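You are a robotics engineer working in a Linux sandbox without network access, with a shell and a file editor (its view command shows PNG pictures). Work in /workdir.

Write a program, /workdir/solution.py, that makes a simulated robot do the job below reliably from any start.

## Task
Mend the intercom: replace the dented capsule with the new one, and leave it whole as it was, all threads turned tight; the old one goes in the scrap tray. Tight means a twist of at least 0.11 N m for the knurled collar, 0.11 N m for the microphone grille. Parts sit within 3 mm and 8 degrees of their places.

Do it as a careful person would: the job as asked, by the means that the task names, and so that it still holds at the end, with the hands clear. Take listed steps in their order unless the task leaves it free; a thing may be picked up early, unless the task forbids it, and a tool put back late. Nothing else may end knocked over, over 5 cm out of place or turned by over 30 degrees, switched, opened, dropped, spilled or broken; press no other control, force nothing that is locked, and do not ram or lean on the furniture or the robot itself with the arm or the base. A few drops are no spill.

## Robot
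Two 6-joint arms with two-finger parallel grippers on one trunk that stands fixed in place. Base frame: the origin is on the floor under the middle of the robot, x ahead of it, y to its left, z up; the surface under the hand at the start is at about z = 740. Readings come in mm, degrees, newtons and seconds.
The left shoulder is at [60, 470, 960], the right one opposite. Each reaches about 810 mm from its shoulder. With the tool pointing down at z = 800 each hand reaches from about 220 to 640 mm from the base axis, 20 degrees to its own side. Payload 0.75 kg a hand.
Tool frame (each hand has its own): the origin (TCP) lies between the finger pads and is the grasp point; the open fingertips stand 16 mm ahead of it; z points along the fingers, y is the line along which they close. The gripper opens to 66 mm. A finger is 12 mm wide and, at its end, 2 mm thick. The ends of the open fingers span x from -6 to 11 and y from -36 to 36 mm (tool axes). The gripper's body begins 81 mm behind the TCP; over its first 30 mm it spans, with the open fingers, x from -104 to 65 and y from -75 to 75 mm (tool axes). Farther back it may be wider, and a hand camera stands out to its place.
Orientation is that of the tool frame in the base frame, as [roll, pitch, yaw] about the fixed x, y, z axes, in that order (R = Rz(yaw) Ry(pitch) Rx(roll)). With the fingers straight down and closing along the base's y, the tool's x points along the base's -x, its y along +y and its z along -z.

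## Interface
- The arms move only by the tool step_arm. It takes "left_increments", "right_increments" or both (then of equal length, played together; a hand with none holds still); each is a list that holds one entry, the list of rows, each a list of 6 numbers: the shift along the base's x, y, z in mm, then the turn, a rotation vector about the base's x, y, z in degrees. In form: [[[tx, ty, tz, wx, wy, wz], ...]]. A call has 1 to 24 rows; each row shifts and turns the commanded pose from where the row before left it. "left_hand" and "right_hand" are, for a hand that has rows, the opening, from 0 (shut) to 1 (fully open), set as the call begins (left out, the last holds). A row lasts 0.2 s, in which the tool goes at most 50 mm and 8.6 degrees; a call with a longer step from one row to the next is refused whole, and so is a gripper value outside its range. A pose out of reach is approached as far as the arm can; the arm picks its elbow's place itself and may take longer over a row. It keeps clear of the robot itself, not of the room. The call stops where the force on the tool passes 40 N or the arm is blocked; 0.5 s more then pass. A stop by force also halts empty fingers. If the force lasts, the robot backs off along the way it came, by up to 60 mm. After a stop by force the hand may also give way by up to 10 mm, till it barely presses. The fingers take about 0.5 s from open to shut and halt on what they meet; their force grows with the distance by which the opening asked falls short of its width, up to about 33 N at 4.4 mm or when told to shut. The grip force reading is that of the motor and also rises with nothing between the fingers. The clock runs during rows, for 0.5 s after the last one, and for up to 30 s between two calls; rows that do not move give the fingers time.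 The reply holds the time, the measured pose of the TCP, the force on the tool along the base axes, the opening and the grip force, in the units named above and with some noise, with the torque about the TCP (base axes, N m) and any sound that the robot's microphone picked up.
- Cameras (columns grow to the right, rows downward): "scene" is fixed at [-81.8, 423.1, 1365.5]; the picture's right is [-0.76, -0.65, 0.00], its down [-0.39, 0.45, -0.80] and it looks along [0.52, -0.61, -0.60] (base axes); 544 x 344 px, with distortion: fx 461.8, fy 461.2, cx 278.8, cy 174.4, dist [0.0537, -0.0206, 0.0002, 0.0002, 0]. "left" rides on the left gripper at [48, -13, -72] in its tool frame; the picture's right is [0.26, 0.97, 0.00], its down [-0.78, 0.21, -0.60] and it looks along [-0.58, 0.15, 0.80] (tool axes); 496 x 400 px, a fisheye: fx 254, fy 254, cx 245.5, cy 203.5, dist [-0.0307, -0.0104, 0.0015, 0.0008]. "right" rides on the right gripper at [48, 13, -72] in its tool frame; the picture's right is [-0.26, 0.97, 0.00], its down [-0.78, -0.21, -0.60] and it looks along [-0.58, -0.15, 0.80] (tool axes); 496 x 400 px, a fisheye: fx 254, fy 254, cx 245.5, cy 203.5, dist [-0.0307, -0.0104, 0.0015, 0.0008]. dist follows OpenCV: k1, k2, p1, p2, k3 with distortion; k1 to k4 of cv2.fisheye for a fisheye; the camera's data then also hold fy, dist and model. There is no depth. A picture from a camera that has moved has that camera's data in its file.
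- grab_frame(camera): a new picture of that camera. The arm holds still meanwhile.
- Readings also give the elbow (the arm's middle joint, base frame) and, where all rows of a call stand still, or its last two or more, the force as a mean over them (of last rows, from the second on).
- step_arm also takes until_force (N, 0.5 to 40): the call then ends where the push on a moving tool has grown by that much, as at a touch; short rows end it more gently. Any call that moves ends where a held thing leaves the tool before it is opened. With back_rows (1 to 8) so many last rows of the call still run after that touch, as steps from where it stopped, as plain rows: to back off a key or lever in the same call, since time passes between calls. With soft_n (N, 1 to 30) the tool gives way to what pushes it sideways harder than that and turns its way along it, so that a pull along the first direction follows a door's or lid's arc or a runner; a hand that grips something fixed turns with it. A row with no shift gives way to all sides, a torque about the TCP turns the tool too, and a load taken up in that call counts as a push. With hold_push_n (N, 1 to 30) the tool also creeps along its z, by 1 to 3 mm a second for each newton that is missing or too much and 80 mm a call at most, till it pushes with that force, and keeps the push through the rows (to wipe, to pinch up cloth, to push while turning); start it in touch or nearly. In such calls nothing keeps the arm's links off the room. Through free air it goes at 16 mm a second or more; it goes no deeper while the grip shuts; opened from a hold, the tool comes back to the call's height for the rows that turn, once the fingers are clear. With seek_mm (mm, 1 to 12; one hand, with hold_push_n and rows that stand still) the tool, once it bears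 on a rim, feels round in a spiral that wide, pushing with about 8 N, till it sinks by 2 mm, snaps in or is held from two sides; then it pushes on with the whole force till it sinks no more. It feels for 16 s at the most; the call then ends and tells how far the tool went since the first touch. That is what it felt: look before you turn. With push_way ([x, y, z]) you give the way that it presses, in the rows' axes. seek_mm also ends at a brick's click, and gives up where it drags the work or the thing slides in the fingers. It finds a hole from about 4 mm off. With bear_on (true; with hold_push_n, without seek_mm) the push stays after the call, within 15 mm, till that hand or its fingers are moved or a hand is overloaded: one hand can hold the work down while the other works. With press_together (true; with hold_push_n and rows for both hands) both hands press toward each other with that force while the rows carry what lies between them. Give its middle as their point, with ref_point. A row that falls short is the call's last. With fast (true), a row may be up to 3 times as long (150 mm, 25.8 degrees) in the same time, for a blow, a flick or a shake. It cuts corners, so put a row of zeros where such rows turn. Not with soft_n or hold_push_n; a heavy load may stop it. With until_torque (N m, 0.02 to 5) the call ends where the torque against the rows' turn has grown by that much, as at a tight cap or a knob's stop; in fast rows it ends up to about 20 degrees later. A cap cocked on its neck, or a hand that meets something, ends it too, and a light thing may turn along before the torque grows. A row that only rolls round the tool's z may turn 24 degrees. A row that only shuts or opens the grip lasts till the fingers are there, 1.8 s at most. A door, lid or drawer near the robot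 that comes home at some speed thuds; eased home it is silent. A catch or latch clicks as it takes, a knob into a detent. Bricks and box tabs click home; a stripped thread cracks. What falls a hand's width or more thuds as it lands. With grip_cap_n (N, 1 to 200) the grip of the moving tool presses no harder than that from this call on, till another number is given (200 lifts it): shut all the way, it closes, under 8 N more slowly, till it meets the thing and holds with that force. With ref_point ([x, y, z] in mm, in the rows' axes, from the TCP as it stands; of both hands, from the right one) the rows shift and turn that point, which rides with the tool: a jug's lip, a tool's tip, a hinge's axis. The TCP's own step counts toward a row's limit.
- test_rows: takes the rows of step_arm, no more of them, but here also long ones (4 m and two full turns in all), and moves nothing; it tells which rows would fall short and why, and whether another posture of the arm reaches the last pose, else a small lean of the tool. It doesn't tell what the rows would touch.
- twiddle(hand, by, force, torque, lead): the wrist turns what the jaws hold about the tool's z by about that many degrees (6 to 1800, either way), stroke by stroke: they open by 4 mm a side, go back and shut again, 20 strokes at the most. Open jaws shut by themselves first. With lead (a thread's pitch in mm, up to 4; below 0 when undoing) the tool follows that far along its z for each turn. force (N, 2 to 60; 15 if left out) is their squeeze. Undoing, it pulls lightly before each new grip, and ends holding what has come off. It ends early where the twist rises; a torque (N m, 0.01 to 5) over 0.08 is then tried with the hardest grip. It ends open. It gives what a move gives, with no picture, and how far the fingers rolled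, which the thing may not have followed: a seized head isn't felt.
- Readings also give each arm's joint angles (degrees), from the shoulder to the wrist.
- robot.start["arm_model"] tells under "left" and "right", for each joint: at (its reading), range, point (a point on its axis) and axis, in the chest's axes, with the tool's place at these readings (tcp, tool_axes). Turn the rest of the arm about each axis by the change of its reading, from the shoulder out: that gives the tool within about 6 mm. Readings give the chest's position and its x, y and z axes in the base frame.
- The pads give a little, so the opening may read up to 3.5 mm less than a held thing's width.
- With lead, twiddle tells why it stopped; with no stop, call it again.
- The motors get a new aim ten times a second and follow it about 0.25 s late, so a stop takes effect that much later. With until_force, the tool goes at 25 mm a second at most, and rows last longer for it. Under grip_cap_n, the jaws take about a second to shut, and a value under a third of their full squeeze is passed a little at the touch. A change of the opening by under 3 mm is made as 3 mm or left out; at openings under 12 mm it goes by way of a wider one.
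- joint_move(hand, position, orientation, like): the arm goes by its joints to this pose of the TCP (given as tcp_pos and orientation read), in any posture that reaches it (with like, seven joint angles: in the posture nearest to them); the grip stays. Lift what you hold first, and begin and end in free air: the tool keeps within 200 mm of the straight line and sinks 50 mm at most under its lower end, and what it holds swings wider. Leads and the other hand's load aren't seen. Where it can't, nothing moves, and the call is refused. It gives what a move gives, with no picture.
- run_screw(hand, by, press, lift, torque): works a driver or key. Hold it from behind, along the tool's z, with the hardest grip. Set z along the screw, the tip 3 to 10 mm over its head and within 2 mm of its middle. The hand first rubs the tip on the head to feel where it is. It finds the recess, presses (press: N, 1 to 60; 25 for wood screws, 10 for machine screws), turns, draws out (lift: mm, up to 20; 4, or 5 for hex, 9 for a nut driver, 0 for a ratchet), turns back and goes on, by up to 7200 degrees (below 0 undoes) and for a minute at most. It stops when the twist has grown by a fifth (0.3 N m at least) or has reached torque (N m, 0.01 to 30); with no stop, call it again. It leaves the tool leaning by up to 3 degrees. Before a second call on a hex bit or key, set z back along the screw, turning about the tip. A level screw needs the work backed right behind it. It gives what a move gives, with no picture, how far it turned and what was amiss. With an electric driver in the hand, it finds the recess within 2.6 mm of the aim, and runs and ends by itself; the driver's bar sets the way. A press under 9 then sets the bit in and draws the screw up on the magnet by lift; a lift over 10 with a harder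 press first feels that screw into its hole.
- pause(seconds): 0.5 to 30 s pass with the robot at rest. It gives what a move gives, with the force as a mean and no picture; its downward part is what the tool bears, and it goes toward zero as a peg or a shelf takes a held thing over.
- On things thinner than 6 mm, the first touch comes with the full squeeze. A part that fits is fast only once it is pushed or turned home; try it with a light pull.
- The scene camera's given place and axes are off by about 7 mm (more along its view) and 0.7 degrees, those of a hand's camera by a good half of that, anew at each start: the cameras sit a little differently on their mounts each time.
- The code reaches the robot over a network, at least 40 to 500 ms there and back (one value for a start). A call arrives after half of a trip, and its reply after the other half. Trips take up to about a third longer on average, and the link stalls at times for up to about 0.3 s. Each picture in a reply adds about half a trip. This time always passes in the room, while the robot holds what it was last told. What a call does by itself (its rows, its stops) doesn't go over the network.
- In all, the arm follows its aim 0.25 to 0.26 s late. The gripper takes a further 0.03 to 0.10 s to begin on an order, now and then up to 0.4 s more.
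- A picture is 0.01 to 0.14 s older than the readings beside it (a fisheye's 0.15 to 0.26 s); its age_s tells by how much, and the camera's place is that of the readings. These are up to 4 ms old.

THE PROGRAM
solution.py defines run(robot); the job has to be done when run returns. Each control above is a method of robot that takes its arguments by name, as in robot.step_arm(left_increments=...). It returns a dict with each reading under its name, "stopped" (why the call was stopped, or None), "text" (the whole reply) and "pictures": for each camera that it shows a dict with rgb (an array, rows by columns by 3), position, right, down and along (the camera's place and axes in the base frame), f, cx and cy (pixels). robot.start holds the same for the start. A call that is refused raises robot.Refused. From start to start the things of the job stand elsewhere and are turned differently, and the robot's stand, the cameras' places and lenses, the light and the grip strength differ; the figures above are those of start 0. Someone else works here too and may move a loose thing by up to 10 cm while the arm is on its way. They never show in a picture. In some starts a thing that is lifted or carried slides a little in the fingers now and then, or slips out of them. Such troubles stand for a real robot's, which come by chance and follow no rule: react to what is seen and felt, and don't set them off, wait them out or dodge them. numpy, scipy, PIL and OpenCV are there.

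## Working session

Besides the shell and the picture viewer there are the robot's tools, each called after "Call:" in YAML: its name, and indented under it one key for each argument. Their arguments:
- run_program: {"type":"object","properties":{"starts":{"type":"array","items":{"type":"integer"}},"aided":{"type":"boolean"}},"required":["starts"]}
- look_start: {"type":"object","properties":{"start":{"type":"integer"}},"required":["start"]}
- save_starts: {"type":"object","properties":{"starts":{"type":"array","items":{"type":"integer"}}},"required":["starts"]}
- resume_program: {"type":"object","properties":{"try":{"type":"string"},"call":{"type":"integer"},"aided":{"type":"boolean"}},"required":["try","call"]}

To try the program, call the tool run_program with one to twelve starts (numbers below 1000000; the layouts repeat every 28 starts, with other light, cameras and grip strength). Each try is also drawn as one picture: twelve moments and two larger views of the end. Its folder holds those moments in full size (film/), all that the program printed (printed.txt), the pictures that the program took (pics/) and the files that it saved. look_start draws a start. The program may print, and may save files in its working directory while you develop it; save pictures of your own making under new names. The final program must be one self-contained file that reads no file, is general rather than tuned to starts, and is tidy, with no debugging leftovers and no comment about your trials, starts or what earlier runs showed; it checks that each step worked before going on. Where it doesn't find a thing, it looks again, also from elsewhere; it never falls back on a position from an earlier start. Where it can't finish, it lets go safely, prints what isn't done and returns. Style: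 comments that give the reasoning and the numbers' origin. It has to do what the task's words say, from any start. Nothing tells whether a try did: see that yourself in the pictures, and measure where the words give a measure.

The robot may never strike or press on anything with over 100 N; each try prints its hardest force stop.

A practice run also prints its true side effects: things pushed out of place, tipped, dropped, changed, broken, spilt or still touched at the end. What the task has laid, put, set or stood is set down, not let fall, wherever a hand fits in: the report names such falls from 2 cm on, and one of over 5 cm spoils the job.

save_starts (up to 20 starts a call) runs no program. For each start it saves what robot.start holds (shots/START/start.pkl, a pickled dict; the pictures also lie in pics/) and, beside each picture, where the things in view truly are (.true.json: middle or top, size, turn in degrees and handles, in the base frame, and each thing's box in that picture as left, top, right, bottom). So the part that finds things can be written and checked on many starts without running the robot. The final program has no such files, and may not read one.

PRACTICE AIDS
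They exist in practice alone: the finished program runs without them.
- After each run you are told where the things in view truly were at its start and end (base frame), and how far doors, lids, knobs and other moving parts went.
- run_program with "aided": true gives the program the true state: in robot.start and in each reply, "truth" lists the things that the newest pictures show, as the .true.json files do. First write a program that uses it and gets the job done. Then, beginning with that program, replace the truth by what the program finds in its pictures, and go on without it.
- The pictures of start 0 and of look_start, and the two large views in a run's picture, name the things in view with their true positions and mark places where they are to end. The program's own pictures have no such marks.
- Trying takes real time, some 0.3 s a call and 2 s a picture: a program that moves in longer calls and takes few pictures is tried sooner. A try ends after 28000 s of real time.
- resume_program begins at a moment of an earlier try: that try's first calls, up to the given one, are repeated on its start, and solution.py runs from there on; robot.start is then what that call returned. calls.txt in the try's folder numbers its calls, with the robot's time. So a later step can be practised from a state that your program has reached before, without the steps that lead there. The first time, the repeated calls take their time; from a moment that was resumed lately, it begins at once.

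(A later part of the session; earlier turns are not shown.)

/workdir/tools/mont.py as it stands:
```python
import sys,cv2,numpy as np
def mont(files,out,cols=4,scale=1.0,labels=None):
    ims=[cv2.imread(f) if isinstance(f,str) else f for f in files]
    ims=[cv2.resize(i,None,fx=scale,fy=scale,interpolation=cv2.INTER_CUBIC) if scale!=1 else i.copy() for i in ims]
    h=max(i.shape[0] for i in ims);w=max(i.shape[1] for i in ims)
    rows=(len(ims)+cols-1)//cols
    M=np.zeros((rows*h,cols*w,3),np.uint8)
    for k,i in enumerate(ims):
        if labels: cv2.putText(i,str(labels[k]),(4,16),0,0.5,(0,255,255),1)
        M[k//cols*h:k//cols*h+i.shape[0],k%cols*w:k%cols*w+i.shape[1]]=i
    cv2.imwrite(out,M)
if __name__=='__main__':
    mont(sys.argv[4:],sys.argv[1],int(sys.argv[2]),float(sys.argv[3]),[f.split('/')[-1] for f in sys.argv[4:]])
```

```bash
cd /workdir && cat dev/p60_job.py dev/dbg.py dev/go.py tools/mk.py tools/lg.sh tools/cr.py
```

```text
# ---------------------------------------------------------------- the job

TABLE = 740.        # the table's height as the task gives it; the microphone's foot then tells it better
WORK = 562.         # the farthest from the shoulder at which an upright tool can rise over the microphone
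TIGHT = 0.15        # N m over the running twist: 0.11 is asked, and a mean of readings is good to 0.015


class Job(Hand):

    def survey(self):
        """Finds the microphone, measures the arm against it, and maps the table."""
        arm, robot = self.arm, self.arm.robot
        arm.mount.calibrate([(robot.start['pictures']['right'], OPEN)])
        left = Arm(robot, 'left')
        left.sync()
        left.go([260, 420, 1070], DOWN)     # out of the way, above everything
        arm.sync()
        arm.grip(OPEN)
        views, found, stack = [], [], BARE + [(GRILLE, GRILLE.seat)]
        # From 270 mm up, the first three pictures cover the table; the others are for a second try.
        for count, place in enumerate(((370, -400), (370, -170), (310, 10), (430, -250), (280, -250), (250, 0))):
            arm.go([*place, TABLE + 270], DOWN)
            views.append(arm.look())
            found += [body for body in find_mic(views[-1], stack, TABLE) if body.match > 0.7]
            if found and count >= 2:
                break
        else:
            raise Trouble('the microphone is nowhere to be seen')
        self.foot = max(found, key=lambda body: body.match).foot
        self.look_down(self.foot, 200)
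        arm.measure_slack()
        self.measure_lean()
        self.map_table(views)
        self.home = self.foot, self.button()

    def measure_lean(self):
        """The microphone stands upright, so what lean it seems to have is the tool's."""
        arm = self.arm
        for height, radius in ((200, 30), (160, 8), (150, 3)):
            view = self.look_down(self.foot, height)
            seen = self.see(view, self.mic(), radius, 3.)
            fix, p = swing(seen.axis, UP), view.tool[1]
            arm.tilt = turn(UP * arm.bearing(p)).T @ turn_of(fix @ arm.lean(p))
            self.foot = p + fix @ (seen.foot - p)

    def map_table(self, views):
        """Places the survey pictures anew, now that the lean is known, and finds the flat things."""
        arm, errors, weights = self.arm, [], []
        views = [arm.placed(view) for view in views]
        # The bearing at which they show the microphone tells how far the tool is turned about the vertical.
        for view in views:
            seen, p = search(view, self.mic(), 25, tilt=1), view.tool[1]
            if seen.match > 0.6:
                errors.append(wrap(heading(self.foot - p) - heading(view.on_plane(view.project(seen.foot), self.foot) - p)))
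                weights.append(norm(flat(self.foot - p)) ** 2)
        arm.tilt = turn_of(turn(UP * np.dot(errors, weights) / (sum(weights) + 60 ** 2)) @ turn(arm.tilt))
        self.views = [arm.placed(view) for view in views]
        self.table = Table(self.views, self.foot)
        self.tray = find_slab(self.views, 'red', (120, 90), self.table.z + 12)[1:]

    def button(self):
        return button_bearing(self.arm.look(), self.foot)

    def find_new(self):
        """The new capsule is on its green board or beside it. It gets righted before anything is opened."""
        if NEW not in self.loose:
            self.locate(NEW, find_slab(self.views, 'green', (80, 80), self.table.z + 8)[1])
        for _ in range(5):
            if angle(self.loose[NEW].axis, UP) < 30:
                return
            self.pick(NEW)
            self.set_down()
            self.loose[NEW] = self.see(self.look_down(self.loose[NEW].middle, 110), self.loose[NEW], 20, 5.)
        raise Trouble('the new capsule does not stay upright')

    # ------------------------------------------------------------ at the microphone

    def grasp(self, part, roll=0., near=False):
        """Takes hold of a part on the stand, with the last joint at this angle."""
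        arm = self.arm
        arm.grip(part.opening)
        if near:
            arm.roll(roll - arm.q[5])
        R = pose(arm.bearing(self.foot) - roll)
        mic = self.close_in(self.mic(), part.seat + part.grip, part.x, R, lambda view, _, radius: self.see_mic(view, radius),
                            (0,) if near else (max(50, part.height - part.grip + 30), 12, 0))
        stack = [(OLD, 0), (RING, RING.seat - OLD.seat)] if part is OLD else part
        self.shut(part, Body(stack, mic.at(part.seat)))

    def lift_off(self):
        """Lifts the held part if it is free. A touch is felt at about 5 N, and the microphone weighs 10."""
        arm, start = self.arm, self.arm.p
        if arm.feel(start + 9 * UP, arm.R):
            arm.go(start, learn=0.)
            return False
        lifted = [shape for shape, _ in self.held.stack]
        self.on = [part for part in self.on if part not in lifted]
        arm.go(flat(start) + UP * (self.foot[2] + self.mic().height + 12 + self.held.foot[2]), pace=5)
        view = arm.look()
        self.check_held(view)
        self.see_mic(view, 4)
        return True

    def unscrew(self, part):
        """Turns it off in strokes. The threads have two turns, so a lift is tried from the third stroke on."""
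        for stroke in range(8):
            self.grasp(part, ROLL, stroke > 0)
            q = self.arm.q
            if stroke == 0:
                # The stand alone holds only about 0.2 N m on the mat; pressing on it adds to that.
                self.arm.push(-10 * UP, q)
            self.arm.roll(-60)
            if stroke == 0:
                self.arm.push(0 * UP, np.r_[q[:5], self.arm.q[5]])
            self.arm.roll(-ROLL - self.arm.q[5])
            if stroke >= 2 and self.lift_off():
                return
            self.let_go(0)
        raise Trouble(f'the {part.name} does not come off')

    def pull(self):
        """Works the old capsule loose by rocking it: a straight pull would lift the whole microphone."""
        arm = self.arm
        self.grasp(OLD)
        axis, pivot, now, arm.heard = arm.R[:, 0], arm.aim[0] - 26 * UP, 0, ''
        for size in [3] * 8 + [4] * 4 + [5] * 4 + [6] * 4:
            goal = -size if now > 0 else size
            arm.rock(axis * (goal - now), pivot)
            now = goal
            if 'pop' in arm.heard:
                break
        arm.rock(axis * -now, pivot)
        if not self.lift_off():
            raise Trouble('the dented capsule does not come out')

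    def take_off(self, part):
        """The ring comes off on the old capsule, where it keeps its shape and is easy to take again."""
        if part not in self.on:
            return
        if part is OLD:
            self.pull()
        elif part is FILTER:
            self.grasp(part)
            if not self.lift_off():
                raise Trouble('the pop filter does not come off')
        else:
            self.unscrew(part)
        self.set_down()

    def lower_on(self, part):
        """Centres the held part over the stand by sight and lowers it; gives how far it stays over its seat."""
        arm, top = self.arm, self.mic().height
        for gap in (25, 10, 3, 3):
            R = pose(arm.bearing(self.foot), -self.held_lean())
            goal = self.foot + UP * (top + gap) - R @ self.held.foot
            if gap > 20:
                self.travel(goal, R)
            else:
                arm.settle(goal, R, within=1.2 if gap > 5 else 0.45)
            view = arm.look()
            self.check_held(view)
            self.see_mic(view, 15 if gap > 20 else 3)
        seated = self.foot + UP * part.seat - R @ self.held.foot
        arm.settle(seated + UP * (top + 3 - part.seat), R, within=0.45)
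        arm.feel(seated - UP * (6 if part.force > 5 else 2.5), R, 2.)
        return arm.p[2] - seated[2]

    def press_home(self):
        """Presses harder step by step till the capsule snaps in. The robot itself stops at 40 N."""
        q, self.arm.heard = self.arm.q, ''
        for force in range(10, 35, 4):
            if self.arm.push(-force * UP, q) or 'snap' in self.arm.heard:
                break
        self.arm.relax()
        return 'snap' in self.arm.heard

    def put_on(self, part):
        if part in self.on:
            return
        if part is RING and RING not in self.loose:
            self.pick(RING, OLD)
        else:
            self.fetch(part)
        for _ in range(4):
            short = self.lower_on(part)
            if short < 5.5 and (part is not NEW or self.press_home()):
                self.let_go()
                self.on.append(part)
                return
            self.arm.go(self.arm.p + UP * (self.mic().height + 12 - part.seat - short), pace=5, learn=0.)
        raise Trouble(f'the {part.name} does not go on')

    def twist(self, count):
        """The torque against tightening, as a mean: one reading has a noise of 0.025 N m."""
        readings = [self.arm.torque[2]]
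        for _ in range(count - 1):
            self.arm.send([self.arm.aim])
            readings.append(self.arm.torque[2])
        return float(np.mean(readings))

    def tighten(self, part):
        """Screws it down in steps, reading the twist after each. Once seated, it rises by 0.004 N m a degree."""
        arm, running, turned = self.arm, [], 0.
        for stroke in range(7):
            self.grasp(part, -ROLL, stroke > 0)
            arm.push(-8 * UP)
            step = 15.
            while arm.q[5] < ROLL:
                arm.roll(step)
                turned += step
                base = min(np.median(running or [0.05]), 0.1)
                twist = self.twist(1)
                if twist > base + 0.06:
                    twist = self.twist(6)
                else:
                    running.append(twist)
                if twist > base + TIGHT:
                    self.let_go()
                    return
                step = float(np.clip((base + TIGHT - twist) / 0.008, 4, 15))
            self.let_go(0)
        raise Trouble(f'the {part.name} does not get tight')

    # ------------------------------------------------------------ the scrap tray

    def over_tray(self):
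        """A pose that sets the held capsule on the tray's floor, 4 mm thick. The hand leans out to reach."""
        (middle, yaw), options = self.tray, []
        for offset in ((x, y, -8) for x in (-28, 0, 28) for y in (-14, 0, 14)):
            for lean in range(0, -56, -5):
                for off in (-30, -15, 0, 15, 30):
                    R = pose(self.arm.bearing(middle) + off, lean)
                    hanging = self.held.moved(R, 0 * UP)
                    p = middle + turn(UP * yaw) @ offset - flat(hanging.middle) - UP * hanging.lowest()
                    options.append((norm(offset[:2]) - lean + abs(off) / 5, p, R))
        return self.choose(options, OLD.opening)[1:]

    def scrap(self):
        self.pick(OLD)
        p, R = self.over_tray()
        self.travel(p - 70 * R[:, 2] + 30 * UP, R)
        share, *tray = find_slab([self.arm.look()], 'red', (120, 90), self.table.z + 12)
        self.tray = tray
        self.lower_at(*self.over_tray(), 16)
        self.scrapped = self.let_go(60)

    def steps(self):
        return ([('survey the table', self.survey), ('find the new capsule', self.find_new)]
                + [(f'take off the {part.name}', partial(self.take_off, part)) for part in (GRILLE, FILTER, COLLAR, OLD)]
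                + [(f'put on the {part.name}', partial(self.put_on, part)) for part in (NEW, RING)]
                + [('scrap the dented capsule', self.scrap),
                   ('put on the collar', partial(self.put_on, COLLAR)), ('tighten the collar', partial(self.tighten, COLLAR)),
                   ('put on the pop filter', partial(self.put_on, FILTER)),
                   ('put on the grille', partial(self.put_on, GRILLE)), ('tighten the grille', partial(self.tighten, GRILLE))])

import pickle, sys, traceback, io
np.set_printoptions(precision=1,suppress=True,linewidth=200)
LOG=open('log.txt','w')
def log(*a): print(*a,file=LOG,flush=True)
SHAPES={k:v for k,v in globals().items() if isinstance(v,Shape)}
class Spy:
    def __init__(s,r): s.r=r; s.start=r.start; s.Refused=r.Refused; s.truth=r.start.get('truth'); s.n=0; s.t=0; s.T={}
    def __getattr__(s,k):
        f=getattr(s.r,k)
        def g(**a):
            o=f(**a); s.n+=1; s.t=o.get('time',s.t)
            if k=='grab_frame':
                s.truth=o.get('truth',s.truth); s.T.update({t['name']:t for t in s.truth or [] if 'centre' in t})
            ex=[l for l in o.get('text','').split('\n') if not l.startswith(('left_','right_','chest','time','stops so far')) and 'joints allow' not in l]
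            if ex and (k!='grab_frame' or any('heard' in l for l in ex)): log('   >>',s.n,k,' | '.join(ex)[:200])
            return o
        return g
class P(pickle.Pickler):
    def persistent_id(s,o):
        if isinstance(o,Spy): return 'robot'
        if isinstance(o,Shape): return [k for k,v in SHAPES.items() if v is o][0]
        if isinstance(o,type) and o.__name__ in('View','Body','Table','Arm','Mount','Job'): return o.__name__
class U(pickle.Unpickler):
    def persistent_load(s,k): return s.robot if k=='robot' else globals()[k]
def tr(robot,*names):
    return ' '.join(f"[{t['name'][:7]} {' '.join(str(int(c)) for c in t['centre'])} y{t.get('yaw') or 0:.0f} t{t.get('tilt')}]" for t in robot.truth or [] if 'centre' in t and any(n in t['name'] for n in names))
def wrapm(cls,name,after):
    f=getattr(cls,name)
    def g(s,*a,**k):
        r=f(s,*a,**k); after(s,r,*a,**k); return r
    setattr(cls,name,g)
def _look(a,v):
    d={k:x for k,x in v.__dict__.items() if k not in('smooth','tint','maps')}; d['rgb']=d['rgb'].astype('uint8'); d.update(truth=a.robot.truth,width=a.width,q=a.q,mount=(a.mount.R,a.mount.t),grey=a.mount.grey,tilt=a.tilt)
    pickle.dump(d,open(f'{a.robot.n}.view','wb'))
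wrapm(Arm,'look',_look)
def nm(b): return '+'.join(getattr(s,'name','mic')[:6] for s,_ in (b.stack[:1] if b.stack[0][0] is STAND else b.stack))
def tl(b): return turn_of(swing(UP,b.axis))[:2]
_see=Hand.see
def see(s,view,body,radius,tilt=.5):
    global MATCH
    m,MATCH=MATCH,-1
    try: r=_see(s,view,body,radius,tilt)
    finally: MATCH=m
    log(f'  {s.arm.robot.n} see',nm(body),r.foot,'d',r.at(r.height-10)-body.at(r.height-10),'tilt',tl(r),f'{r.support:.2f} {r.match:.2f}')
    if r.match<MATCH: raise Lost(body.stack[0][0])
    return r
Hand.see=see
wrapm(Hand,'check_held',lambda s,r,v:log(f'  {s.arm.robot.n} held',nm(s.held),s.held.foot,f'{s.held_lean():.1f} w',s.arm.width,tr(s.arm.robot,s.held.stack[0][0].name)))
wrapm(Hand,'shut',lambda s,r,*a:log(f'  {s.arm.robot.n} shut',nm(s.held),s.held.foot,'w',s.arm.width,'p',s.arm.p,'q',s.arm.q[3:]))
wrapm(Hand,'choose',lambda s,r,*a,**k:log(f'  choose {r[0]:.0f}',r[1],f'yaw {heading(r[2][:,1])-90:.0f} lean {np.degrees(np.arcsin(r[2][2,0])):.0f}'))
wrapm(Hand,'locate',lambda s,r,p,*a:log(f'  {s.arm.robot.n} located',p.name,s.loose[p].middle,tl(s.loose[p]),f'{s.loose[p].match:.2f}',tr(s.arm.robot,p.name)))
wrapm(Hand,'let_go',lambda s,r,*a:log(f'  {s.arm.robot.n} let go',nm(r),r.foot,tl(r)))
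_feel=Arm.feel
def feel(a,goal,R,step=1.5):
    p0=a.p; f=a.follow; rec=[]
    def fo(path,**k):
        r=f(path,**k); d=a.p-a.chain(path[-1])[0]; rec.append(f'{d[2]:.1f}/{a.force[2]:.0f}'); a.lat=d[:2]; return r
    a.follow=fo
    try: r=_feel(a,goal,R,step)
    finally: del a.follow
    log(f'  {a.robot.n} feel',r,f'{p0[2]:.1f}->{a.p[2]:.1f} of {goal[2]:.1f}',' '.join(rec[-9:]),'lat',a.lat); return r
Arm.feel=feel
wrapm(Arm,'push',lambda a,r,f,*x:norm(f) and log(f'  {a.robot.n} push',f[2],r,a.p,'F',a.force))
wrapm(Job,'lower_on',lambda s,r,p:log(f'  short {r:.1f}'))
TW=[]
wrapm(Job,'twist',lambda s,r,c:TW.append(f'{r*100:.0f}'+('*' if c>1 else '')))
wrapm(Job,'tighten',lambda s,r,p:(log('  twist',len(TW),' '.join(TW)),TW.clear()))
wrapm(Job,'survey',lambda s,r:log('  tilt',s.arm.tilt,'slack',np.round(s.arm.slack,2).tolist(),'foot',s.foot,'tray',s.tray,'home',s.home[1]))
def drive(robot,state=None,until=99):
    robot=Spy(robot); first=0
    if state:
        u=U(open(state,'rb')); u.robot=robot; job,first,robot.n,keep=u.load(); robot.start.update(keep)
    else: job=Job(robot)
    for k,(name,step) in list(enumerate(job.steps()))[first:until]:
        job.arm.reply={'text':''}
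        P(open(f'step{k}_{robot.n}.pkl','wb')).dump((job,k,robot.n,{'arm_model':robot.start['arm_model']}))
        log(f'== {k} {name} call {robot.n} t {robot.t:.0f}',tr(robot,'intercom mic'))
        try: job.attempt(step) if hasattr(job,'attempt') else step()
        except Exception as e:
            log(traceback.format_exc()[-600:], TW); print('FAILED',k,name,repr(e)); job.arm.look(); return job
    job.arm.look(); log('== end',robot.n,robot.t,tr(robot,'')); print('done',robot.n,round(robot.t)); return job
def run(robot): drive(robot)
import sys,glob
s=''.join(open(f).read() for f in sorted(glob.glob('/workdir/dev/p[0-9][0-9]_*.py')))
for f in sys.argv[1:]: s+='\n'+open('/workdir/dev/'+f+'.py').read()
compile(s,'s','exec'); open('/workdir/solution.py','w').write(s)
#!/bin/bash
# lg.sh RUN START [from-step] [to-step]
awk -v a=${3:-0} -v b=${4:-99} '/^== /{k=$2} (k>=a&&k<=b)||k=="end"' /workdir/runs/$1_start$2/log.txt | sed -E 's/\[ +/[/g; s/ +\]/]/g; s/  +/ /g; s/\. /.0 /g' | cut -c1-${W:-170}
from lib import *
import sys
a=sys.argv; 
if os.path.exists('/workdir/pics/m1.png'): os.remove('/workdir/pics/m1.png')
crops(a[1],a[2],a[3].split(','),*[int(x) for x in a[4:]])
```

```bash
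cd /workdir; cat tools/lib.py; cat dev/b1.py dev/b2.py
```

```text
import sys,pickle,glob,json,os; sys.path.insert(0,'/workdir/tools')
from mont import mont
import numpy as np
def source(upto='p99'):
    s=''.join(open(f).read() for f in sorted(glob.glob('/workdir/dev/p[0-9][0-9]_*.py')) if os.path.basename(f)<upto+'z')
    if '@@FINGERS@@' in s: s=s.replace('@@FINGERS@@',str(np.round(pickle.load(open('/workdir/tools/fing.pkl','rb'))[0],2).tolist()))
    return s
exec(compile(source(),'solution','exec'))
np.set_printoptions(precision=2,suppress=True,linewidth=160)
def rpy(o): return Rotation.from_euler('xyz',o,degrees=True).as_matrix()
def ld(f): return pickle.load(open(f if f.endswith('.pkl') else f+'.pkl','rb'))
def mount_of(start,h):
    m=Mount(h); d=ld(f'/workdir/shots/{start}/start'); m.q=m.calibrate([(d['pictures'][h],66.)]); return m
def view_of(f,m,h='right'):
    d=ld(f); return m.view(d['pictures'][h],d[h+'_gripper_width'],rpy(d[h+'_orientation']),np.array(d[h+'_tcp_pos'])),d
def overlay(view,bodies,s=3,half=70,centre=None,gamma=.7,others=(),dots=True):
    bodies=bodies if isinstance(bodies,(list,tuple)) else [bodies]
    im=(255*(view.rgb[:,:,::-1]/255.)**gamma).astype('uint8'); im[view.hidden]=im[view.hidden]*.6+np.array([60,0,0])
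    U=[b.outline(view,[o for o in list(bodies)+list(others) if o is not b],4)[1] for b in bodies]
    A=np.concatenate(U) if U else np.zeros((0,2))
    c=np.round(centre if centre is not None else (A.min(0)+A.max(0))/2 if len(A) else (248,200)).astype(int)
    im=cv2.copyMakeBorder(im,300,300,300,300,0)[c[1]-half+300:c[1]+half+300,c[0]-half+300:c[0]+half+300]
    im=cv2.resize(im,None,fx=s,fy=s,interpolation=cv2.INTER_CUBIC)
    if dots:
      for u,col in zip(U,[(0,255,0),(255,0,255),(255,255,0)]*3):
        for p in u: cv2.circle(im,tuple(np.round(((p-c+half+.5)*s-.5)*8).astype(int)),5,col,-1,cv2.LINE_AA,3)
    return im
def lv(f):
    d=pickle.load(open(f if f.endswith('.view') else f+'.view','rb')); v=View.__new__(View); v.__dict__.update(d)
    v.rgb=v.rgb.astype(np.float32); v.smooth=cv2.GaussianBlur(v.rgb,(0,0),0.6); v.maps={}
    if 'grey' not in d:
        n=int(f.split('_start')[1].split('/')[0])
        if n not in GREY: GREY[n]=mount_of(n,'right').grey
        v.grey=GREY[n]
    log=np.log(v.smooth+6); v.tint=(np.dstack([log[...,0]-log[...,1],log[...,2]-log[...,1],log.mean(2)])-v.grey).astype(np.float32)
    return v
GREY={}
class FakeRobot:
    def __init__(s,n): s.start=ld(f'/workdir/shots/{n}/start')
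def truth(n):
    out={}
    for f in glob.glob(f'/workdir/shots/{n}/pics/*.true.json'):
        for t in json.load(open(f))['things']:
            if 'centre' in t: out[t['name']]=t
    return out
def crops(run,start,tags,half=80,s=2,cols=6,dz=25):
    ims=[]
    for t in tags:
        v=lv(f'/workdir/runs/{run}_start{start}/{t}'); v.hidden[:]=False
        ims.append(overlay(v,[],s,half,centre=v.project(v.tool[1]+v.tool[0][:,2]*dz),gamma=.6))
    mont(ims,'/workdir/pics/m1.png',cols,labels=list(tags))
def run(robot):
    job=drive(robot,until=1); a=job.arm; rng=np.random.default_rng(1)
    for r in (335,430,530):
        c=flat(a.shoulder)+turn(UP*-3)[:,0]*r+UP*840; R=pose(-3); job.travel(c+UP*40,R); a.go(c,R,pace=10)
        for k in range(4):
            p=c+rng.uniform(-2,2,3); n=a.robot.n; a.settle(p,R,.4); m=(a.p-p)*10; out=f'{r} n{a.robot.n-n:2d} {m[0]:3.0f},{m[1]:3.0f},{m[2]:3.0f} tilt {angle(a.R[:,2],-UP):.1f} |'
            q=a.q
            for i in range(5):
                q,b=q+np.eye(6)[1]*np.degrees(1.2/r),q; a.follow([b,q],learn=0,relax=False); m=(a.p-a.chain(q)[0])*10; out+=f' {m[0]:.0f},{m[1]:.0f},{m[2]:.0f}'
            log(out)
def run(robot):
    job=drive(robot,until=1); a=job.arm
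    c=flat(a.shoulder)+turn(UP*-3)[:,0]*430+UP*820; R=pose(-3); job.travel(c+UP*40,R); a.go(c,R,pace=10)
    I=np.eye(6)
    for mode in ('roll','runup'):
      for j,step,n in ((4,.05,30),(2,.06,30),(1,.1,24)):
        a.settle(c,R); q0=a.q.copy(); aim=q0+a.sag; E=[]; J=[]
        for i in range(n):
            b=a.p; aim=aim+I[j]*step
            pre=[aim+I[5]*4] if mode=='roll' else [aim-I[j]*(2*a.slack[j]+1)]*2
            a.send([a.chain(x)[:2] for x in pre+[aim]]); E.append(f'{(a.q-q0)[j]*100:.0f}'); J.append(f"{a.reply['right_joint angles'][JOINTS[j]]*10%100:.0f}")
        log(mode,'j',j+1,step,' '.join(E),'| others',np.round((a.q-q0)*100).astype(int),'lag',round((aim-a.sag-a.q)[j],2)); log('      raw',' '.join(J))
```

```bash
cd /workdir && python3 tools/mk.py dbg go
```

```text
(no output)
```

Call:
run_program:
  starts: [1,2,3,4]
  aided: true

```text
start 1: the program ran to its end; ended at 379 s after 239 calls; force stops 0; side effects: wj capsule old is still touched; picture: runs/050_start1/film.png
truly, at the start (base frame, mm): intercom microphone middle [366.0, -116.0, 778.0], turned -90.0 degrees; new capsule middle [405.0, -291.0, 764.0], turned 58.0 degrees; microphone grille middle [366.0, -116.0, 831.0], turned -90.0 degrees; scrap tray top [431.0, 114.0, 744.0], turned -68.0 degrees; scrap tray middle [431.0, 114.0, 751.0], turned -68.0 degrees; capsule board middle [411.0, -267.0, 748.0], turned -102.0 degrees; intercom leaflet middle [675.0, -35.0, 873.0], turned -103.0 degrees
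truly, at the end (base frame, mm): intercom microphone middle [365.0, -117.0, 778.0], turned -88.0 degrees; shock ring middle [365.0, -117.0, 826.0], turned -88.0 degrees; pop filter middle [242.0, -140.0, 751.0], turned -49.0 degrees; new capsule middle [405.0, -291.0, 764.0], turned 58.0 degrees; knurled collar middle [286.0, -231.0, 750.0], turned -75.0 degrees; microphone grille middle [304.0, -18.0, 768.0], turned 70.0 degrees; dented capsule middle [365.0, -116.0, 829.0], turned -87.0 degrees; scrap tray top [431.0, 114.0, 744.0], turned -68.0 degrees; capsule board middle [411.0, -267.0, 748.0], turned -102.0 degrees; scrap tray middle [431.0, 114.0, 751.0], turned -68.0 degrees; intercom leaflet middle [675.0, -35.0, 873.0], turned -103.0 degrees
FAILED 5 take off the dented capsule Trouble('the dented capsule does not come out')

start 2: the program ran to its end; ended at 220 s after 134 calls; force stops 0; side effects: wj foam is still touched; picture: runs/050_start2/film.png
truly, at the start (base frame, mm): intercom microphone middle [323.0, -152.0, 778.0], turned -114.0 degrees; new capsule middle [387.0, -310.0, 763.0], turned -118.0 degrees; microphone grille middle [323.0, -152.0, 831.0], turned -114.0 degrees; scrap tray top [368.0, 76.0, 744.0], turned -74.0 degrees; scrap tray middle [368.0, 76.0, 751.0], turned -74.0 degrees; capsule board middle [415.0, -342.0, 748.0], turned -81.0 degrees; intercom leaflet middle [623.0, -176.0, 873.0], turned -79.0 degrees; t-shirt middle [548.0, 305.0, 751.0], its own corners (two of the hem, then the upper outer ends) [[705.0, 350.0, 749.0], [705.0, 258.0, 750.0], [603.0, 205.0, 750.0], [603.0, 406.0, 750.0]], the middle of its top edge [731.0, 305.0, 742.0], 29% lying open
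truly, at the end (base frame, mm): intercom microphone middle [323.0, -155.0, 778.0], turned -117.0 degrees; pop filter middle [323.0, -155.0, 838.0], turned -117.0 degrees; new capsule middle [387.0, -310.0, 763.0], turned -118.0 degrees; knurled collar middle [323.0, -155.0, 818.0], turned -117.0 degrees; microphone grille middle [406.0, -74.0, 768.0], turned -40.0 degrees; scrap tray top [368.0, 76.0, 744.0], turned -74.0 degrees; capsule board middle [415.0, -342.0, 748.0], turned -81.0 degrees; scrap tray middle [368.0, 76.0, 751.0], turned -74.0 degrees; intercom leaflet middle [623.0, -176.0, 873.0], turned -79.0 degrees; t-shirt middle [548.0, 305.0, 751.0], its own corners (two of the hem, then the upper outer ends) [[705.0, 350.0, 749.0], [705.0, 258.0, 750.0], [603.0, 205.0, 750.0], [603.0, 406.0, 750.0]], the middle of its top edge [731.0, 305.0, 742.0], 29% lying open
FAILED 3 take off the pop filter Trouble('the pop filter does not come off')

start 3: the program ran to its end; ended at 977 s after 649 calls; force stops 0; side effects: wj foam is still touched; picture: runs/050_start3/film.png
truly, at the start (base frame, mm): intercom microphone middle [353.0, -125.0, 778.0], turned -112.0 degrees; new capsule middle [449.0, -303.0, 763.0], turned 119.0 degrees; microphone grille middle [353.0, -125.0, 831.0], turned -112.0 degrees; scrap tray top [433.0, 108.0, 744.0], turned -87.0 degrees; scrap tray middle [433.0, 108.0, 751.0], turned -87.0 degrees; capsule board middle [406.0, -295.0, 748.0], turned -64.0 degrees; intercom leaflet middle [621.0, -153.0, 873.0], turned -86.0 degrees
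truly, at the end (base frame, mm): intercom microphone middle [352.0, -124.0, 778.0], turned -113.0 degrees; pop filter middle [234.0, -170.0, 772.0], turned -160.0 degrees; new capsule middle [352.0, -124.0, 825.0], turned 146.0 degrees; knurled collar middle [352.0, -124.0, 818.0], turned -55.0 degrees; microphone grille middle [274.0, 7.0, 768.0], turned -8.0 degrees; dented capsule middle [419.0, 90.0, 756.0], turned -46.0 degrees; scrap tray top [434.0, 110.0, 744.0], turned -87.0 degrees; capsule board middle [405.0, -296.0, 748.0], turned -64.0 degrees; scrap tray middle [434.0, 110.0, 751.0], turned -87.0 degrees; intercom leaflet middle [621.0, -153.0, 873.0], turned -86.0 degrees; t-shirt middle [548.0, 355.0, 751.0], its own corners (two of the hem, then the upper outer ends) [[705.0, 400.0, 749.0], [705.0, 308.0, 750.0], [603.0, 255.0, 750.0], [603.0, 456.0, 750.0]], the middle of its top edge [731.0, 355.0, 742.0], 29% lying open
FAILED 11 put on the pop filter Trouble('the arm was stopped on its way')

start 4: the program ran to its end; ended at 1102 s after 640 calls; force stops 0; side effects: none; picture: runs/050_start4/film.png
truly, at the start (base frame, mm): intercom microphone middle [388.0, -207.0, 778.0], turned -109.0 degrees; new capsule middle [372.0, -431.0, 752.0], turned 176.0 degrees; microphone grille middle [388.0, -207.0, 831.0], turned -109.0 degrees; scrap tray top [414.0, 4.0, 744.0], turned -117.0 degrees; scrap tray middle [414.0, 4.0, 751.0], turned -117.0 degrees; capsule board middle [402.0, -359.0, 748.0], turned -99.0 degrees; intercom leaflet middle [621.0, -125.0, 873.0], turned -85.0 degrees
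truly, at the end (base frame, mm): intercom microphone middle [384.0, -209.0, 778.0], turned -106.0 degrees; pop filter middle [384.0, -209.0, 839.0], turned -107.0 degrees; new capsule middle [384.0, -209.0, 825.0], turned 171.0 degrees; knurled collar middle [384.0, -209.0, 818.0], turned -17.0 degrees; microphone grille middle [287.0, -150.0, 768.0], turned 80.0 degrees; dented capsule middle [416.0, 5.0, 759.0], turned -83.0 degrees; scrap tray top [415.0, 4.0, 744.0], turned -117.0 degrees; scrap tray middle [415.0, 4.0, 751.0], turned -117.0 degrees; capsule board middle [402.0, -359.0, 748.0], turned -99.0 degrees; intercom leaflet middle [621.0, -125.0, 873.0], turned -85.0 degrees; t-shirt middle [548.0, 305.0, 751.0], its own corners (two of the hem, then the upper outer ends) [[705.0, 351.0, 749.0], [705.0, 259.0, 750.0], [603.0, 205.0, 750.0], [603.0, 406.0, 750.0]], the middle of its top edge [731.0, 305.0, 742.0], 29% lying open
FAILED 12 put on the grille Lost('the grille is not where it was')
```

```bash
cd /workdir && tools/lg.sh 050 1 5 5; echo; tools/lg.sh 050 2 3 3; echo; tools/lg.sh 050 3 11 11; echo; tools/lg.sh 050 4 1 1; tools/lg.sh 050 4 12 12
```

```text
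== 5 take off the dented capsule call 214 t 346 [interco 365 -117 778 y-88 t0]
 219 see mic [367.3 -118.6 738.8] d [1.6 0.9 0.2] tilt [0.0 0.3] 0.85 0.83
 222 see mic [367.1 -118.4 738.6] d [-0.3 0.0 -0.2] tilt [0.1 0.2] 0.76 0.78
 225 see mic [366.9 -118.5 738.7] d [-0.2 -0.2 0.] tilt [0.1 0.1] 0.79 0.78
 227 shut dented+shock [4.7 -0.0 32.2] w 18.1 p [369.7 -114.7 840.2] q [-2.0 63.0 2.1]
 >> 230 step_arm heard: pop
 237 feel True 841.2->845.2 of 850.2 -1.1/-4 -1.5/-5 -2.5/-5 -2.7/-5 -3.4/-5 -3.7/-4 lat [-0.6 -0.4]
Traceback (most recent call last):
 File "solution.py", line 1505, in drive
 try: job.attempt(step) if hasattr(job,'attempt') else step()
 ~~~~^^
 File "solution.py", line 1312, in take_off
 self.pull()
 ~~~~~~~~~^^
 File "solution.py", line 1305, in pull
 raise Trouble('the dented capsule does not come out')
<run_path>.Trouble: the dented capsule does not come out
 []

== 3 take off the pop filter call 117 t 195 [interco 323 -155 778 y-117 t0]
 122 see mic [326.7 -161.4 740.2] d [-0.0 0.8 0.] tilt [-0.0 0.2] 0.91 0.78
 124 see mic [325.7 -161.2 740.7] d [-0.8 0.2 0.5] tilt [-0.0 0.2] 0.91 0.77
 127 see mic [326.0 -160.6 740.6] d [0.3 0.3 -0.1] tilt [0.1 0.2] 0.90 0.80
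 129 shut pop fi [2.4 -0.0 21.7] w 33.8 p [328.0 -159.0 850.2] q [-1.8 58.8 -2.2]
 132 feel True 850.2->850.4 of 859.2 -1.2/-2 -2.5/-5 -3.7/-6 lat [-0.2 -0.2]
Traceback (most recent call last):
 File "solution.py", line 1505, in drive
 try: job.attempt(step) if hasattr(job,'attempt') else step()
 ~~~~^^
 File "solution.py", line 1316, in take_off
 raise Trouble('the pop filter does not come off')
<run_path>.Trouble: the pop filter does not come off
 []

== 11 put on the pop filter call 625 t 938 [interco 352 -124 778 y-113 t0]
 choose 0 [439.3 -396.0 757.6] yaw 11 lean 0
 631 see pop fi [435.7 -397.0 739.3] d [-0.7 -0.4 3.7] tilt [-0.0 0.4] 0.89 0.89
 634 see pop fi [435.7 -397.1 740.4] d [0.0 -0.1 1.1] tilt [0.0 0.3] 0.98 0.95
 636 see pop fi [435.7 -397.2 740.5] d [-0.0 -0.2 0.1] tilt [0.0 0.2] 0.92 0.93
 637 see pop fi [435.6 -397.2 740.7] d [-0.1 0.1 0.2] tilt [0.0 0.2] 0.92 0.93
 638 see pop fi [435.7 -397.2 740.5] d [0.1 0.0 -0.1] tilt [0.1 0.1] 0.94 0.94
 640 shut pop fi [3.7 -0.0 22.7] w 27.5 p [439.8 -396.7 763.7] q [0.3 39.4 3.3]
 642 held pop fi [7.0 -0.0 20.8] 15.3 w 27.9 [pop fil 438 -397 784 y-151 t1]
 choose 8 [231.3 -170.0 761.9] yaw 0 lean -15
 646 held pop fi [7.1 -0.0 20.5] 15.3 w 27.9 [pop fil 231 -168 773 y-161 t15]
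 >> 647 step_arm right hand out of reach, approached as far as the arm can: row 3 (row 3: the arm would meet the robot's body; short by 6.0 mm and 0.0 degrees)
py", line 1168, in fetch
 self.set_down()
 ~~~~~~~~~~~~~^^
 File "solution.py", line 1150, in set_down
 self.lower_at(p, R, 8 if easy else 16)
 ~~~~~~~~~~~~~^^^^^^^^^^^^^^^^^^^^^^^^^
 File "solution.py", line 1159, in lower_at
 self.arm.settle(p + UP * doubt, R, within=1.2)
 ~~~~~~~~~~~~~~~^^^^^^^^^^^^^^^^^^^^^^^^^^^^^^^
 File "solution.py", line 726, in settle
 self.go(p, R, pace=6, learn=0.6)
 ~~~~~~~^^^^^^^^^^^^^^^^^^^^^^^^^
 File "solution.py", line 715, in go
 raise Trouble('the arm was stopped on its way')
<run_path>.Trouble: the arm was stopped on its way
 []

== 1 find the new capsule call 26 t 50 [interco 388 -207 778 y-109 t0]
 31 located new capsule [375.0 -436.3 749.2] [96.4 -18.4] 0.81 [new cap 372 -431 752 y176 t98]
 choose 0 [373.0 -446.8 755.8] yaw -101 lean 38
 36 see new ca [369.3 -407.8 764.2] d [-7.9 13.4 12.4] tilt [97.8 -15.5] 0.50 0.49
 39 see new ca [370.1 -404.0 756.9] d [1.2 3.9 -7.7] tilt [99.2 -13.8] 0.59 0.65
 51 see new ca [370.7 -405.2 756.7] d [0.7 -1.2 -0.3] tilt [99.5 -12.9] 0.61 0.66
 57 see new ca [370.6 -405.3 756.4] d [-0.2 -0.2 -0.1] tilt [98.9 -13.6] 0.60 0.65
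 59 shut new ca [17.8 -0.0 18.9] w 18.2 p [367.6 -431.0 760.5] q [56.8 41.9 37.3]
 61 held new ca [18.5 -0.0 20.] 61.8 w 18.2 [new cap 374 -430 783 y174 t98]
 choose 104 [411.5 -521.2 764.9] yaw -100 lean -62
 66 held new ca [19.3 -0.0 20.9] 61.8 w 18.2 [new cap 396 -532 773 y123 t5]
 72 feel True 783.8->778.9 of 750.0 0.7/-4 0.0/2 0.0/2 1.0/7 lat [0.5 -0.7]
 75 let go new ca [410.8 -531.2 752.] [0.1 -0.5]
 80 see new ca [398.0 -531.0 727.6] d [-14.0 1.1 -24.5] tilt [-2.6 -3.7] 0.67 0.62
== 12 put on the grille call 629 t 1080 [interco 384 -209 778 y-106 t0]
 choose 7 [290.4 -155.3 776.7] yaw -216 lean 0
 633 see grille [284.3 -146.2 714.3] d [-6.3 9.0 -24.5] tilt [0.2 -0.2] 0.62 0.72
 639 see grille [288.3 -150.5 717.5] d [3.9 -4.2 3.3] tilt [0.1 -0.4] 0.16 0.38
dius, tilt))
 File "solution.py", line 1051, in close_in
 body = see(self.arm.look(), body, 15 if back > 30 else 3)
 File "solution.py", line 1122, in <lambda>
 body = self.close_in(body, base + part.grip, part.x, R, lambda view, body, radius: self.see(view, body, radius, tilt))
 ~~~~~~~~^^^^^^^^^^^^^^^^^^^^^^^^^^
 File "solution.py", line 1472, in see
 if r.match<MATCH: raise Lost(body.stack[0][0])
 ^^^^^^^^^^^^^^^^^^^^^^^^^^^^
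<run_path>.Lost: the grille is not where it was
 []
```

```bash
cd /workdir && for s in 3 4; do tools/lg.sh 050 $s 6 11 | grep -E "==|feel|short|twist|heard|shut|push -[123]"; echo; done
```

```text
== 6 put on the new capsule call 276 t 450 [interco 352 -124 778 y-113 t0]
 289 shut new ca [2.6 0.0 27.6] w 18.4 p [453.8 -302.3 774.4] q [0.3 46.9 3.4]
 319 feel True 845.6->836.4 of 829.9 0.2/1 -1.5/3 -2.0/2 -1.2/3 0.6/7 lat [0.1 0.8]
 short 0.5
 >> 320 step_arm heard: snap
 320 push -10.0 False [354.8 -120.3 835.1] F [4.5 5.4 14.8]
== 7 put on the shock ring call 324 t 519 [interco 352 -124 778 y-113 t0]
 336 shut shock [4.4 -0.0 17.6] w 26.5 p [304.1 -234.5 767.4] q [0.4 34.5 153.]
 376 feel True 861.8->835.3 of 834.1 -0.4/2 -0.0/2 0.4/3 -0.8/2 -0.4/3 -1.6/3 -0.3/4 0.2/4 1.2/8 lat [0.6 1.1]
 short -1.3
== 8 scrap the dented capsule call 379 t 604 [interco 352 -124 778 y-113 t0]
 403 shut dented [4.8 -0.0 32.4] w 18.4 p [303.6 -235.3 770.8] q [0.4 35.2 152.9]
 431 feel True 793.2->776.3 of 761.7 -1.4/2 -0.4/2 -0.7/1 -3.5/3 -3.3/2 -1.8/4 -0.5/5 1.1/5 2.6/4 lat [0.5 0.1]
== 9 put on the collar call 434 t 690 [interco 352 -124 778 y-113 t0]
 464 shut knurle [-0.0 -0.0 19.5] w 35.0 p [427.5 -483.1 760.2] q [0.7 36.8 3.7]
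 515 feel True 862.5->830.0 of 821.5 -1.1/3 -0.2/2 0.1/2 0.0/3 0.7/3 1.5/3 1.5/4 -0.2/2 0.7/8 lat [-0.3 0.5]
 short 2.5
== 10 tighten the collar call 518 t 813 [interco 352 -124 778 y-113 t0]
 532 shut knurle [-0.6 0.0 20.1] w 35.0 p [352.1 -124.0 828.5] q [0.4 57.1 -156.5]
 576 shut knurle [0.7 -0.0 20.4] w 34.3 p [351.1 -124.4 828.9] q [0.2 57.3 -156.]
 612 shut knurle [-0.2 -0.0 20.2] w 34.3 p [351.9 -124.0 828.7] q [0.5 57.0 -156.7]
 twist 52 6 -1 -2 2 1 1 1 7 6* 8 6* 3 3 5 6 5 3 5 0 4 1 1 2 -1 3 -2 -2 6 5 8 1 6 6 9 4 6 3 8 -1 -1 2 5 9 0 -1 3 2 -2 0 4 20 19*
== 11 put on the pop filter call 625 t 938 [interco 352 -124 778 y-113 t0]
 640 shut pop fi [3.7 -0.0 22.7] w 27.5 p [439.8 -396.7 763.7] q [0.3 39.4 3.3]
 >> 647 step_arm right hand out of reach, approached as far as the arm can: row 3 (row 3: the arm would meet the robot's body; short by 6.0 mm and 0.0 degrees)

== 6 put on the new capsule call 306 t 568 [interco 384 -209 778 y-106 t0]
 321 shut new ca [1.7 0.0 28.9] w 18.2 p [400.8 -530.9 768.9] q [-5.2 39.6 6.3]
 351 feel True 847.9->837.5 of 831.9 1.2/-3 -1.2/1 -0.7/1 -0.8/2 -0.2/2 0.4/3 2.1/8 lat [0.8 0.8]
 short -0.4
 352 push -10.0 False [391.6 -210.8 837.2] F [-0.1 -1.0 17.3]
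 353 push -14.0 False [391.3 -210.8 837.1] F [-0.7 -1.3 20.3]
 >> 354 step_arm heard: snap
 354 push -18.0 False [391.4 -210.8 835.7] F [2.2 0.3 23.]
== 7 put on the shock ring call 358 t 652 [interco 384 -209 778 y-106 t0]
 373 shut shock [4.1 0.0 16.4] w 25.8 p [551.5 -457.8 766.7] q [-3.6 59.4 47.7]
 401 feel True 859.4->833.3 of 831.9 -0.0/4 -0.2/3 -0.6/3 0.3/3 0.2/2 0.2/2 0.1/3 0.7/3 1.4/7 lat [0.3 1.2]
 short -1.1
== 8 scrap the dented capsule call 404 t 731 [interco 384 -209 778 y-106 t0]
 417 shut dented [4.5 -0.0 33.5] w 18.5 p [549.0 -457.4 774.] q [-3.3 59.0 47.7]
 442 feel True 799.6->778.2 of 767.1 -1.9/2 -2.9/2 -1.7/1 -3.7/2 -2.3/1 -0.9/0 -0.7/4 0.7/5 2.2/8 lat [-0.5 -0.5]
== 9 put on the collar call 445 t 801 [interco 384 -209 778 y-106 t0]
 456 shut knurle [0.5 0.0 20.6] w 34.2 p [456.9 -456.2 761.9] q [-4.8 44.3 5.2]
 490 feel True 862.9->830.4 of 822.0 0.0/3 -0.8/2 -0.5/2 -0.7/1 -0.5/2 -0.6/2 -0.7/2 -1.2/5 0.6/9 lat [0.1 0.3]
 short 2.4
== 10 tighten the collar call 493 t 879 [interco 384 -209 778 y-106 t0]
 506 shut knurle [0.3 0.0 20.1] w 35.0 p [385.4 -214.1 827.8] q [-3.7 56.7 -156.5]
 539 shut knurle [0.4 0.0 19.8] w 34.7 p [385.5 -214.1 827.8] q [-3.8 56.1 -156.7]
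 573 shut knurle [0.1 -0.0 20.4] w 34.2 p [386.2 -214.0 828.2] q [-3.5 56.3 -156.8]
 twist 51 3 3 -2 0 0 3 4 7 7 0 2 -1 3 2 5 7 3 3 2 2 -3 -4 5 -4 3 2 -4 7 -2 4 -2 4 5 4 -4 3 4 2 3 7 -2 -2 3 2 0 6 4 13 12* 18 19*
== 11 put on the pop filter call 592 t 1017 [interco 384 -209 778 y-106 t0]
 603 shut pop fi [2.8 -0.0 22.1] w 31.6 p [305.8 -63.8 759.2] q [-3.9 55.8 3.5]
 626 feel False 868.2->851.4 of 850.6 -0.1/1 0.1/2 1.0/3 -0.7/2 -0.1/2 -0.1/3 -0.0/3 -0.1/4 0.8/4 lat [0.5 0.7]
 short -1.7
```

```bash
cd /workdir/tools && python3 cr.py 050 4 80,633,639,36,39,57 110 1 6
```

```text
(no output)
```

View /workdir/pics/m1.png

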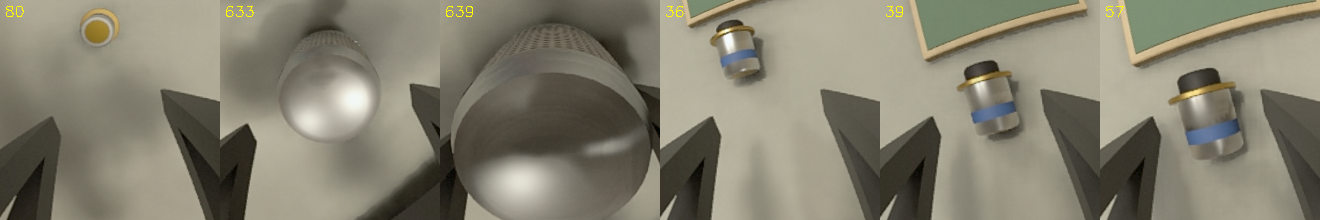

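```bash
cd /workdir && cat runs/0[2-5]*/log.txt runs/0[2-4]*/printed.txt 2>/dev/null | grep -E ">>" | sed -E 's/^ *>> *[0-9]* *//; s/[0-9.-]+/N/g' | cut -c1-210 | sort | uniq -c | sort -rn | head -20; du -sh runs; df -h /workdir | tail -1
```

```text
     26 step_arm stops so far: N, the hardest at N N
      9 step_arm heard: pop
      6 step_arm heard: snap
      4 step_arm right hand out of reach, approached as far as the arm can: row N (row N: the arm would meet the robot's body; short by N mm and N degrees)
      3 step_arm stopped in row N (right hand): the force on the tool passed its limit at N N (the readings are from after the stop); the commanded pose is now the measured one
      3 step_arm stopped in row N (right hand): the force on the tool changed by as much as was asked; the commanded pose now lies on the row's line, as far along as the tool got
      1 step_arm stops so far: N, the hardest at N N | stopped in row N (right hand): the force on the tool passed its limit at N N (the readings are from after the stop); the commanded pose is now the measured one
      1 step_arm stops so far: N, the hardest at N N | stopped in row N (right hand): the force on the tool changed by as much as was asked; the commanded pose now lies on the row's line, as far along as the tool got
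      1 step_arm stopped in row N (right hand): the torque grew by the amount asked; the commanded pose is now the measured one
      1 step_arm stopped in row N (right hand): the held thing left the tool; the commanded pose is now the measured one
      1 step_arm right hand out of reach, approached as far as the arm can: row N (row N: the arm is stretched; short by N mm and N degrees)
      1 step_arm right hand out of reach, approached as far as the arm can: row N (row N: joint N at its end (N is at the shoulder); short by N mm and N degrees)
2.9G	runs
/dev/vda        252G  4.4G   77G   6% /
```

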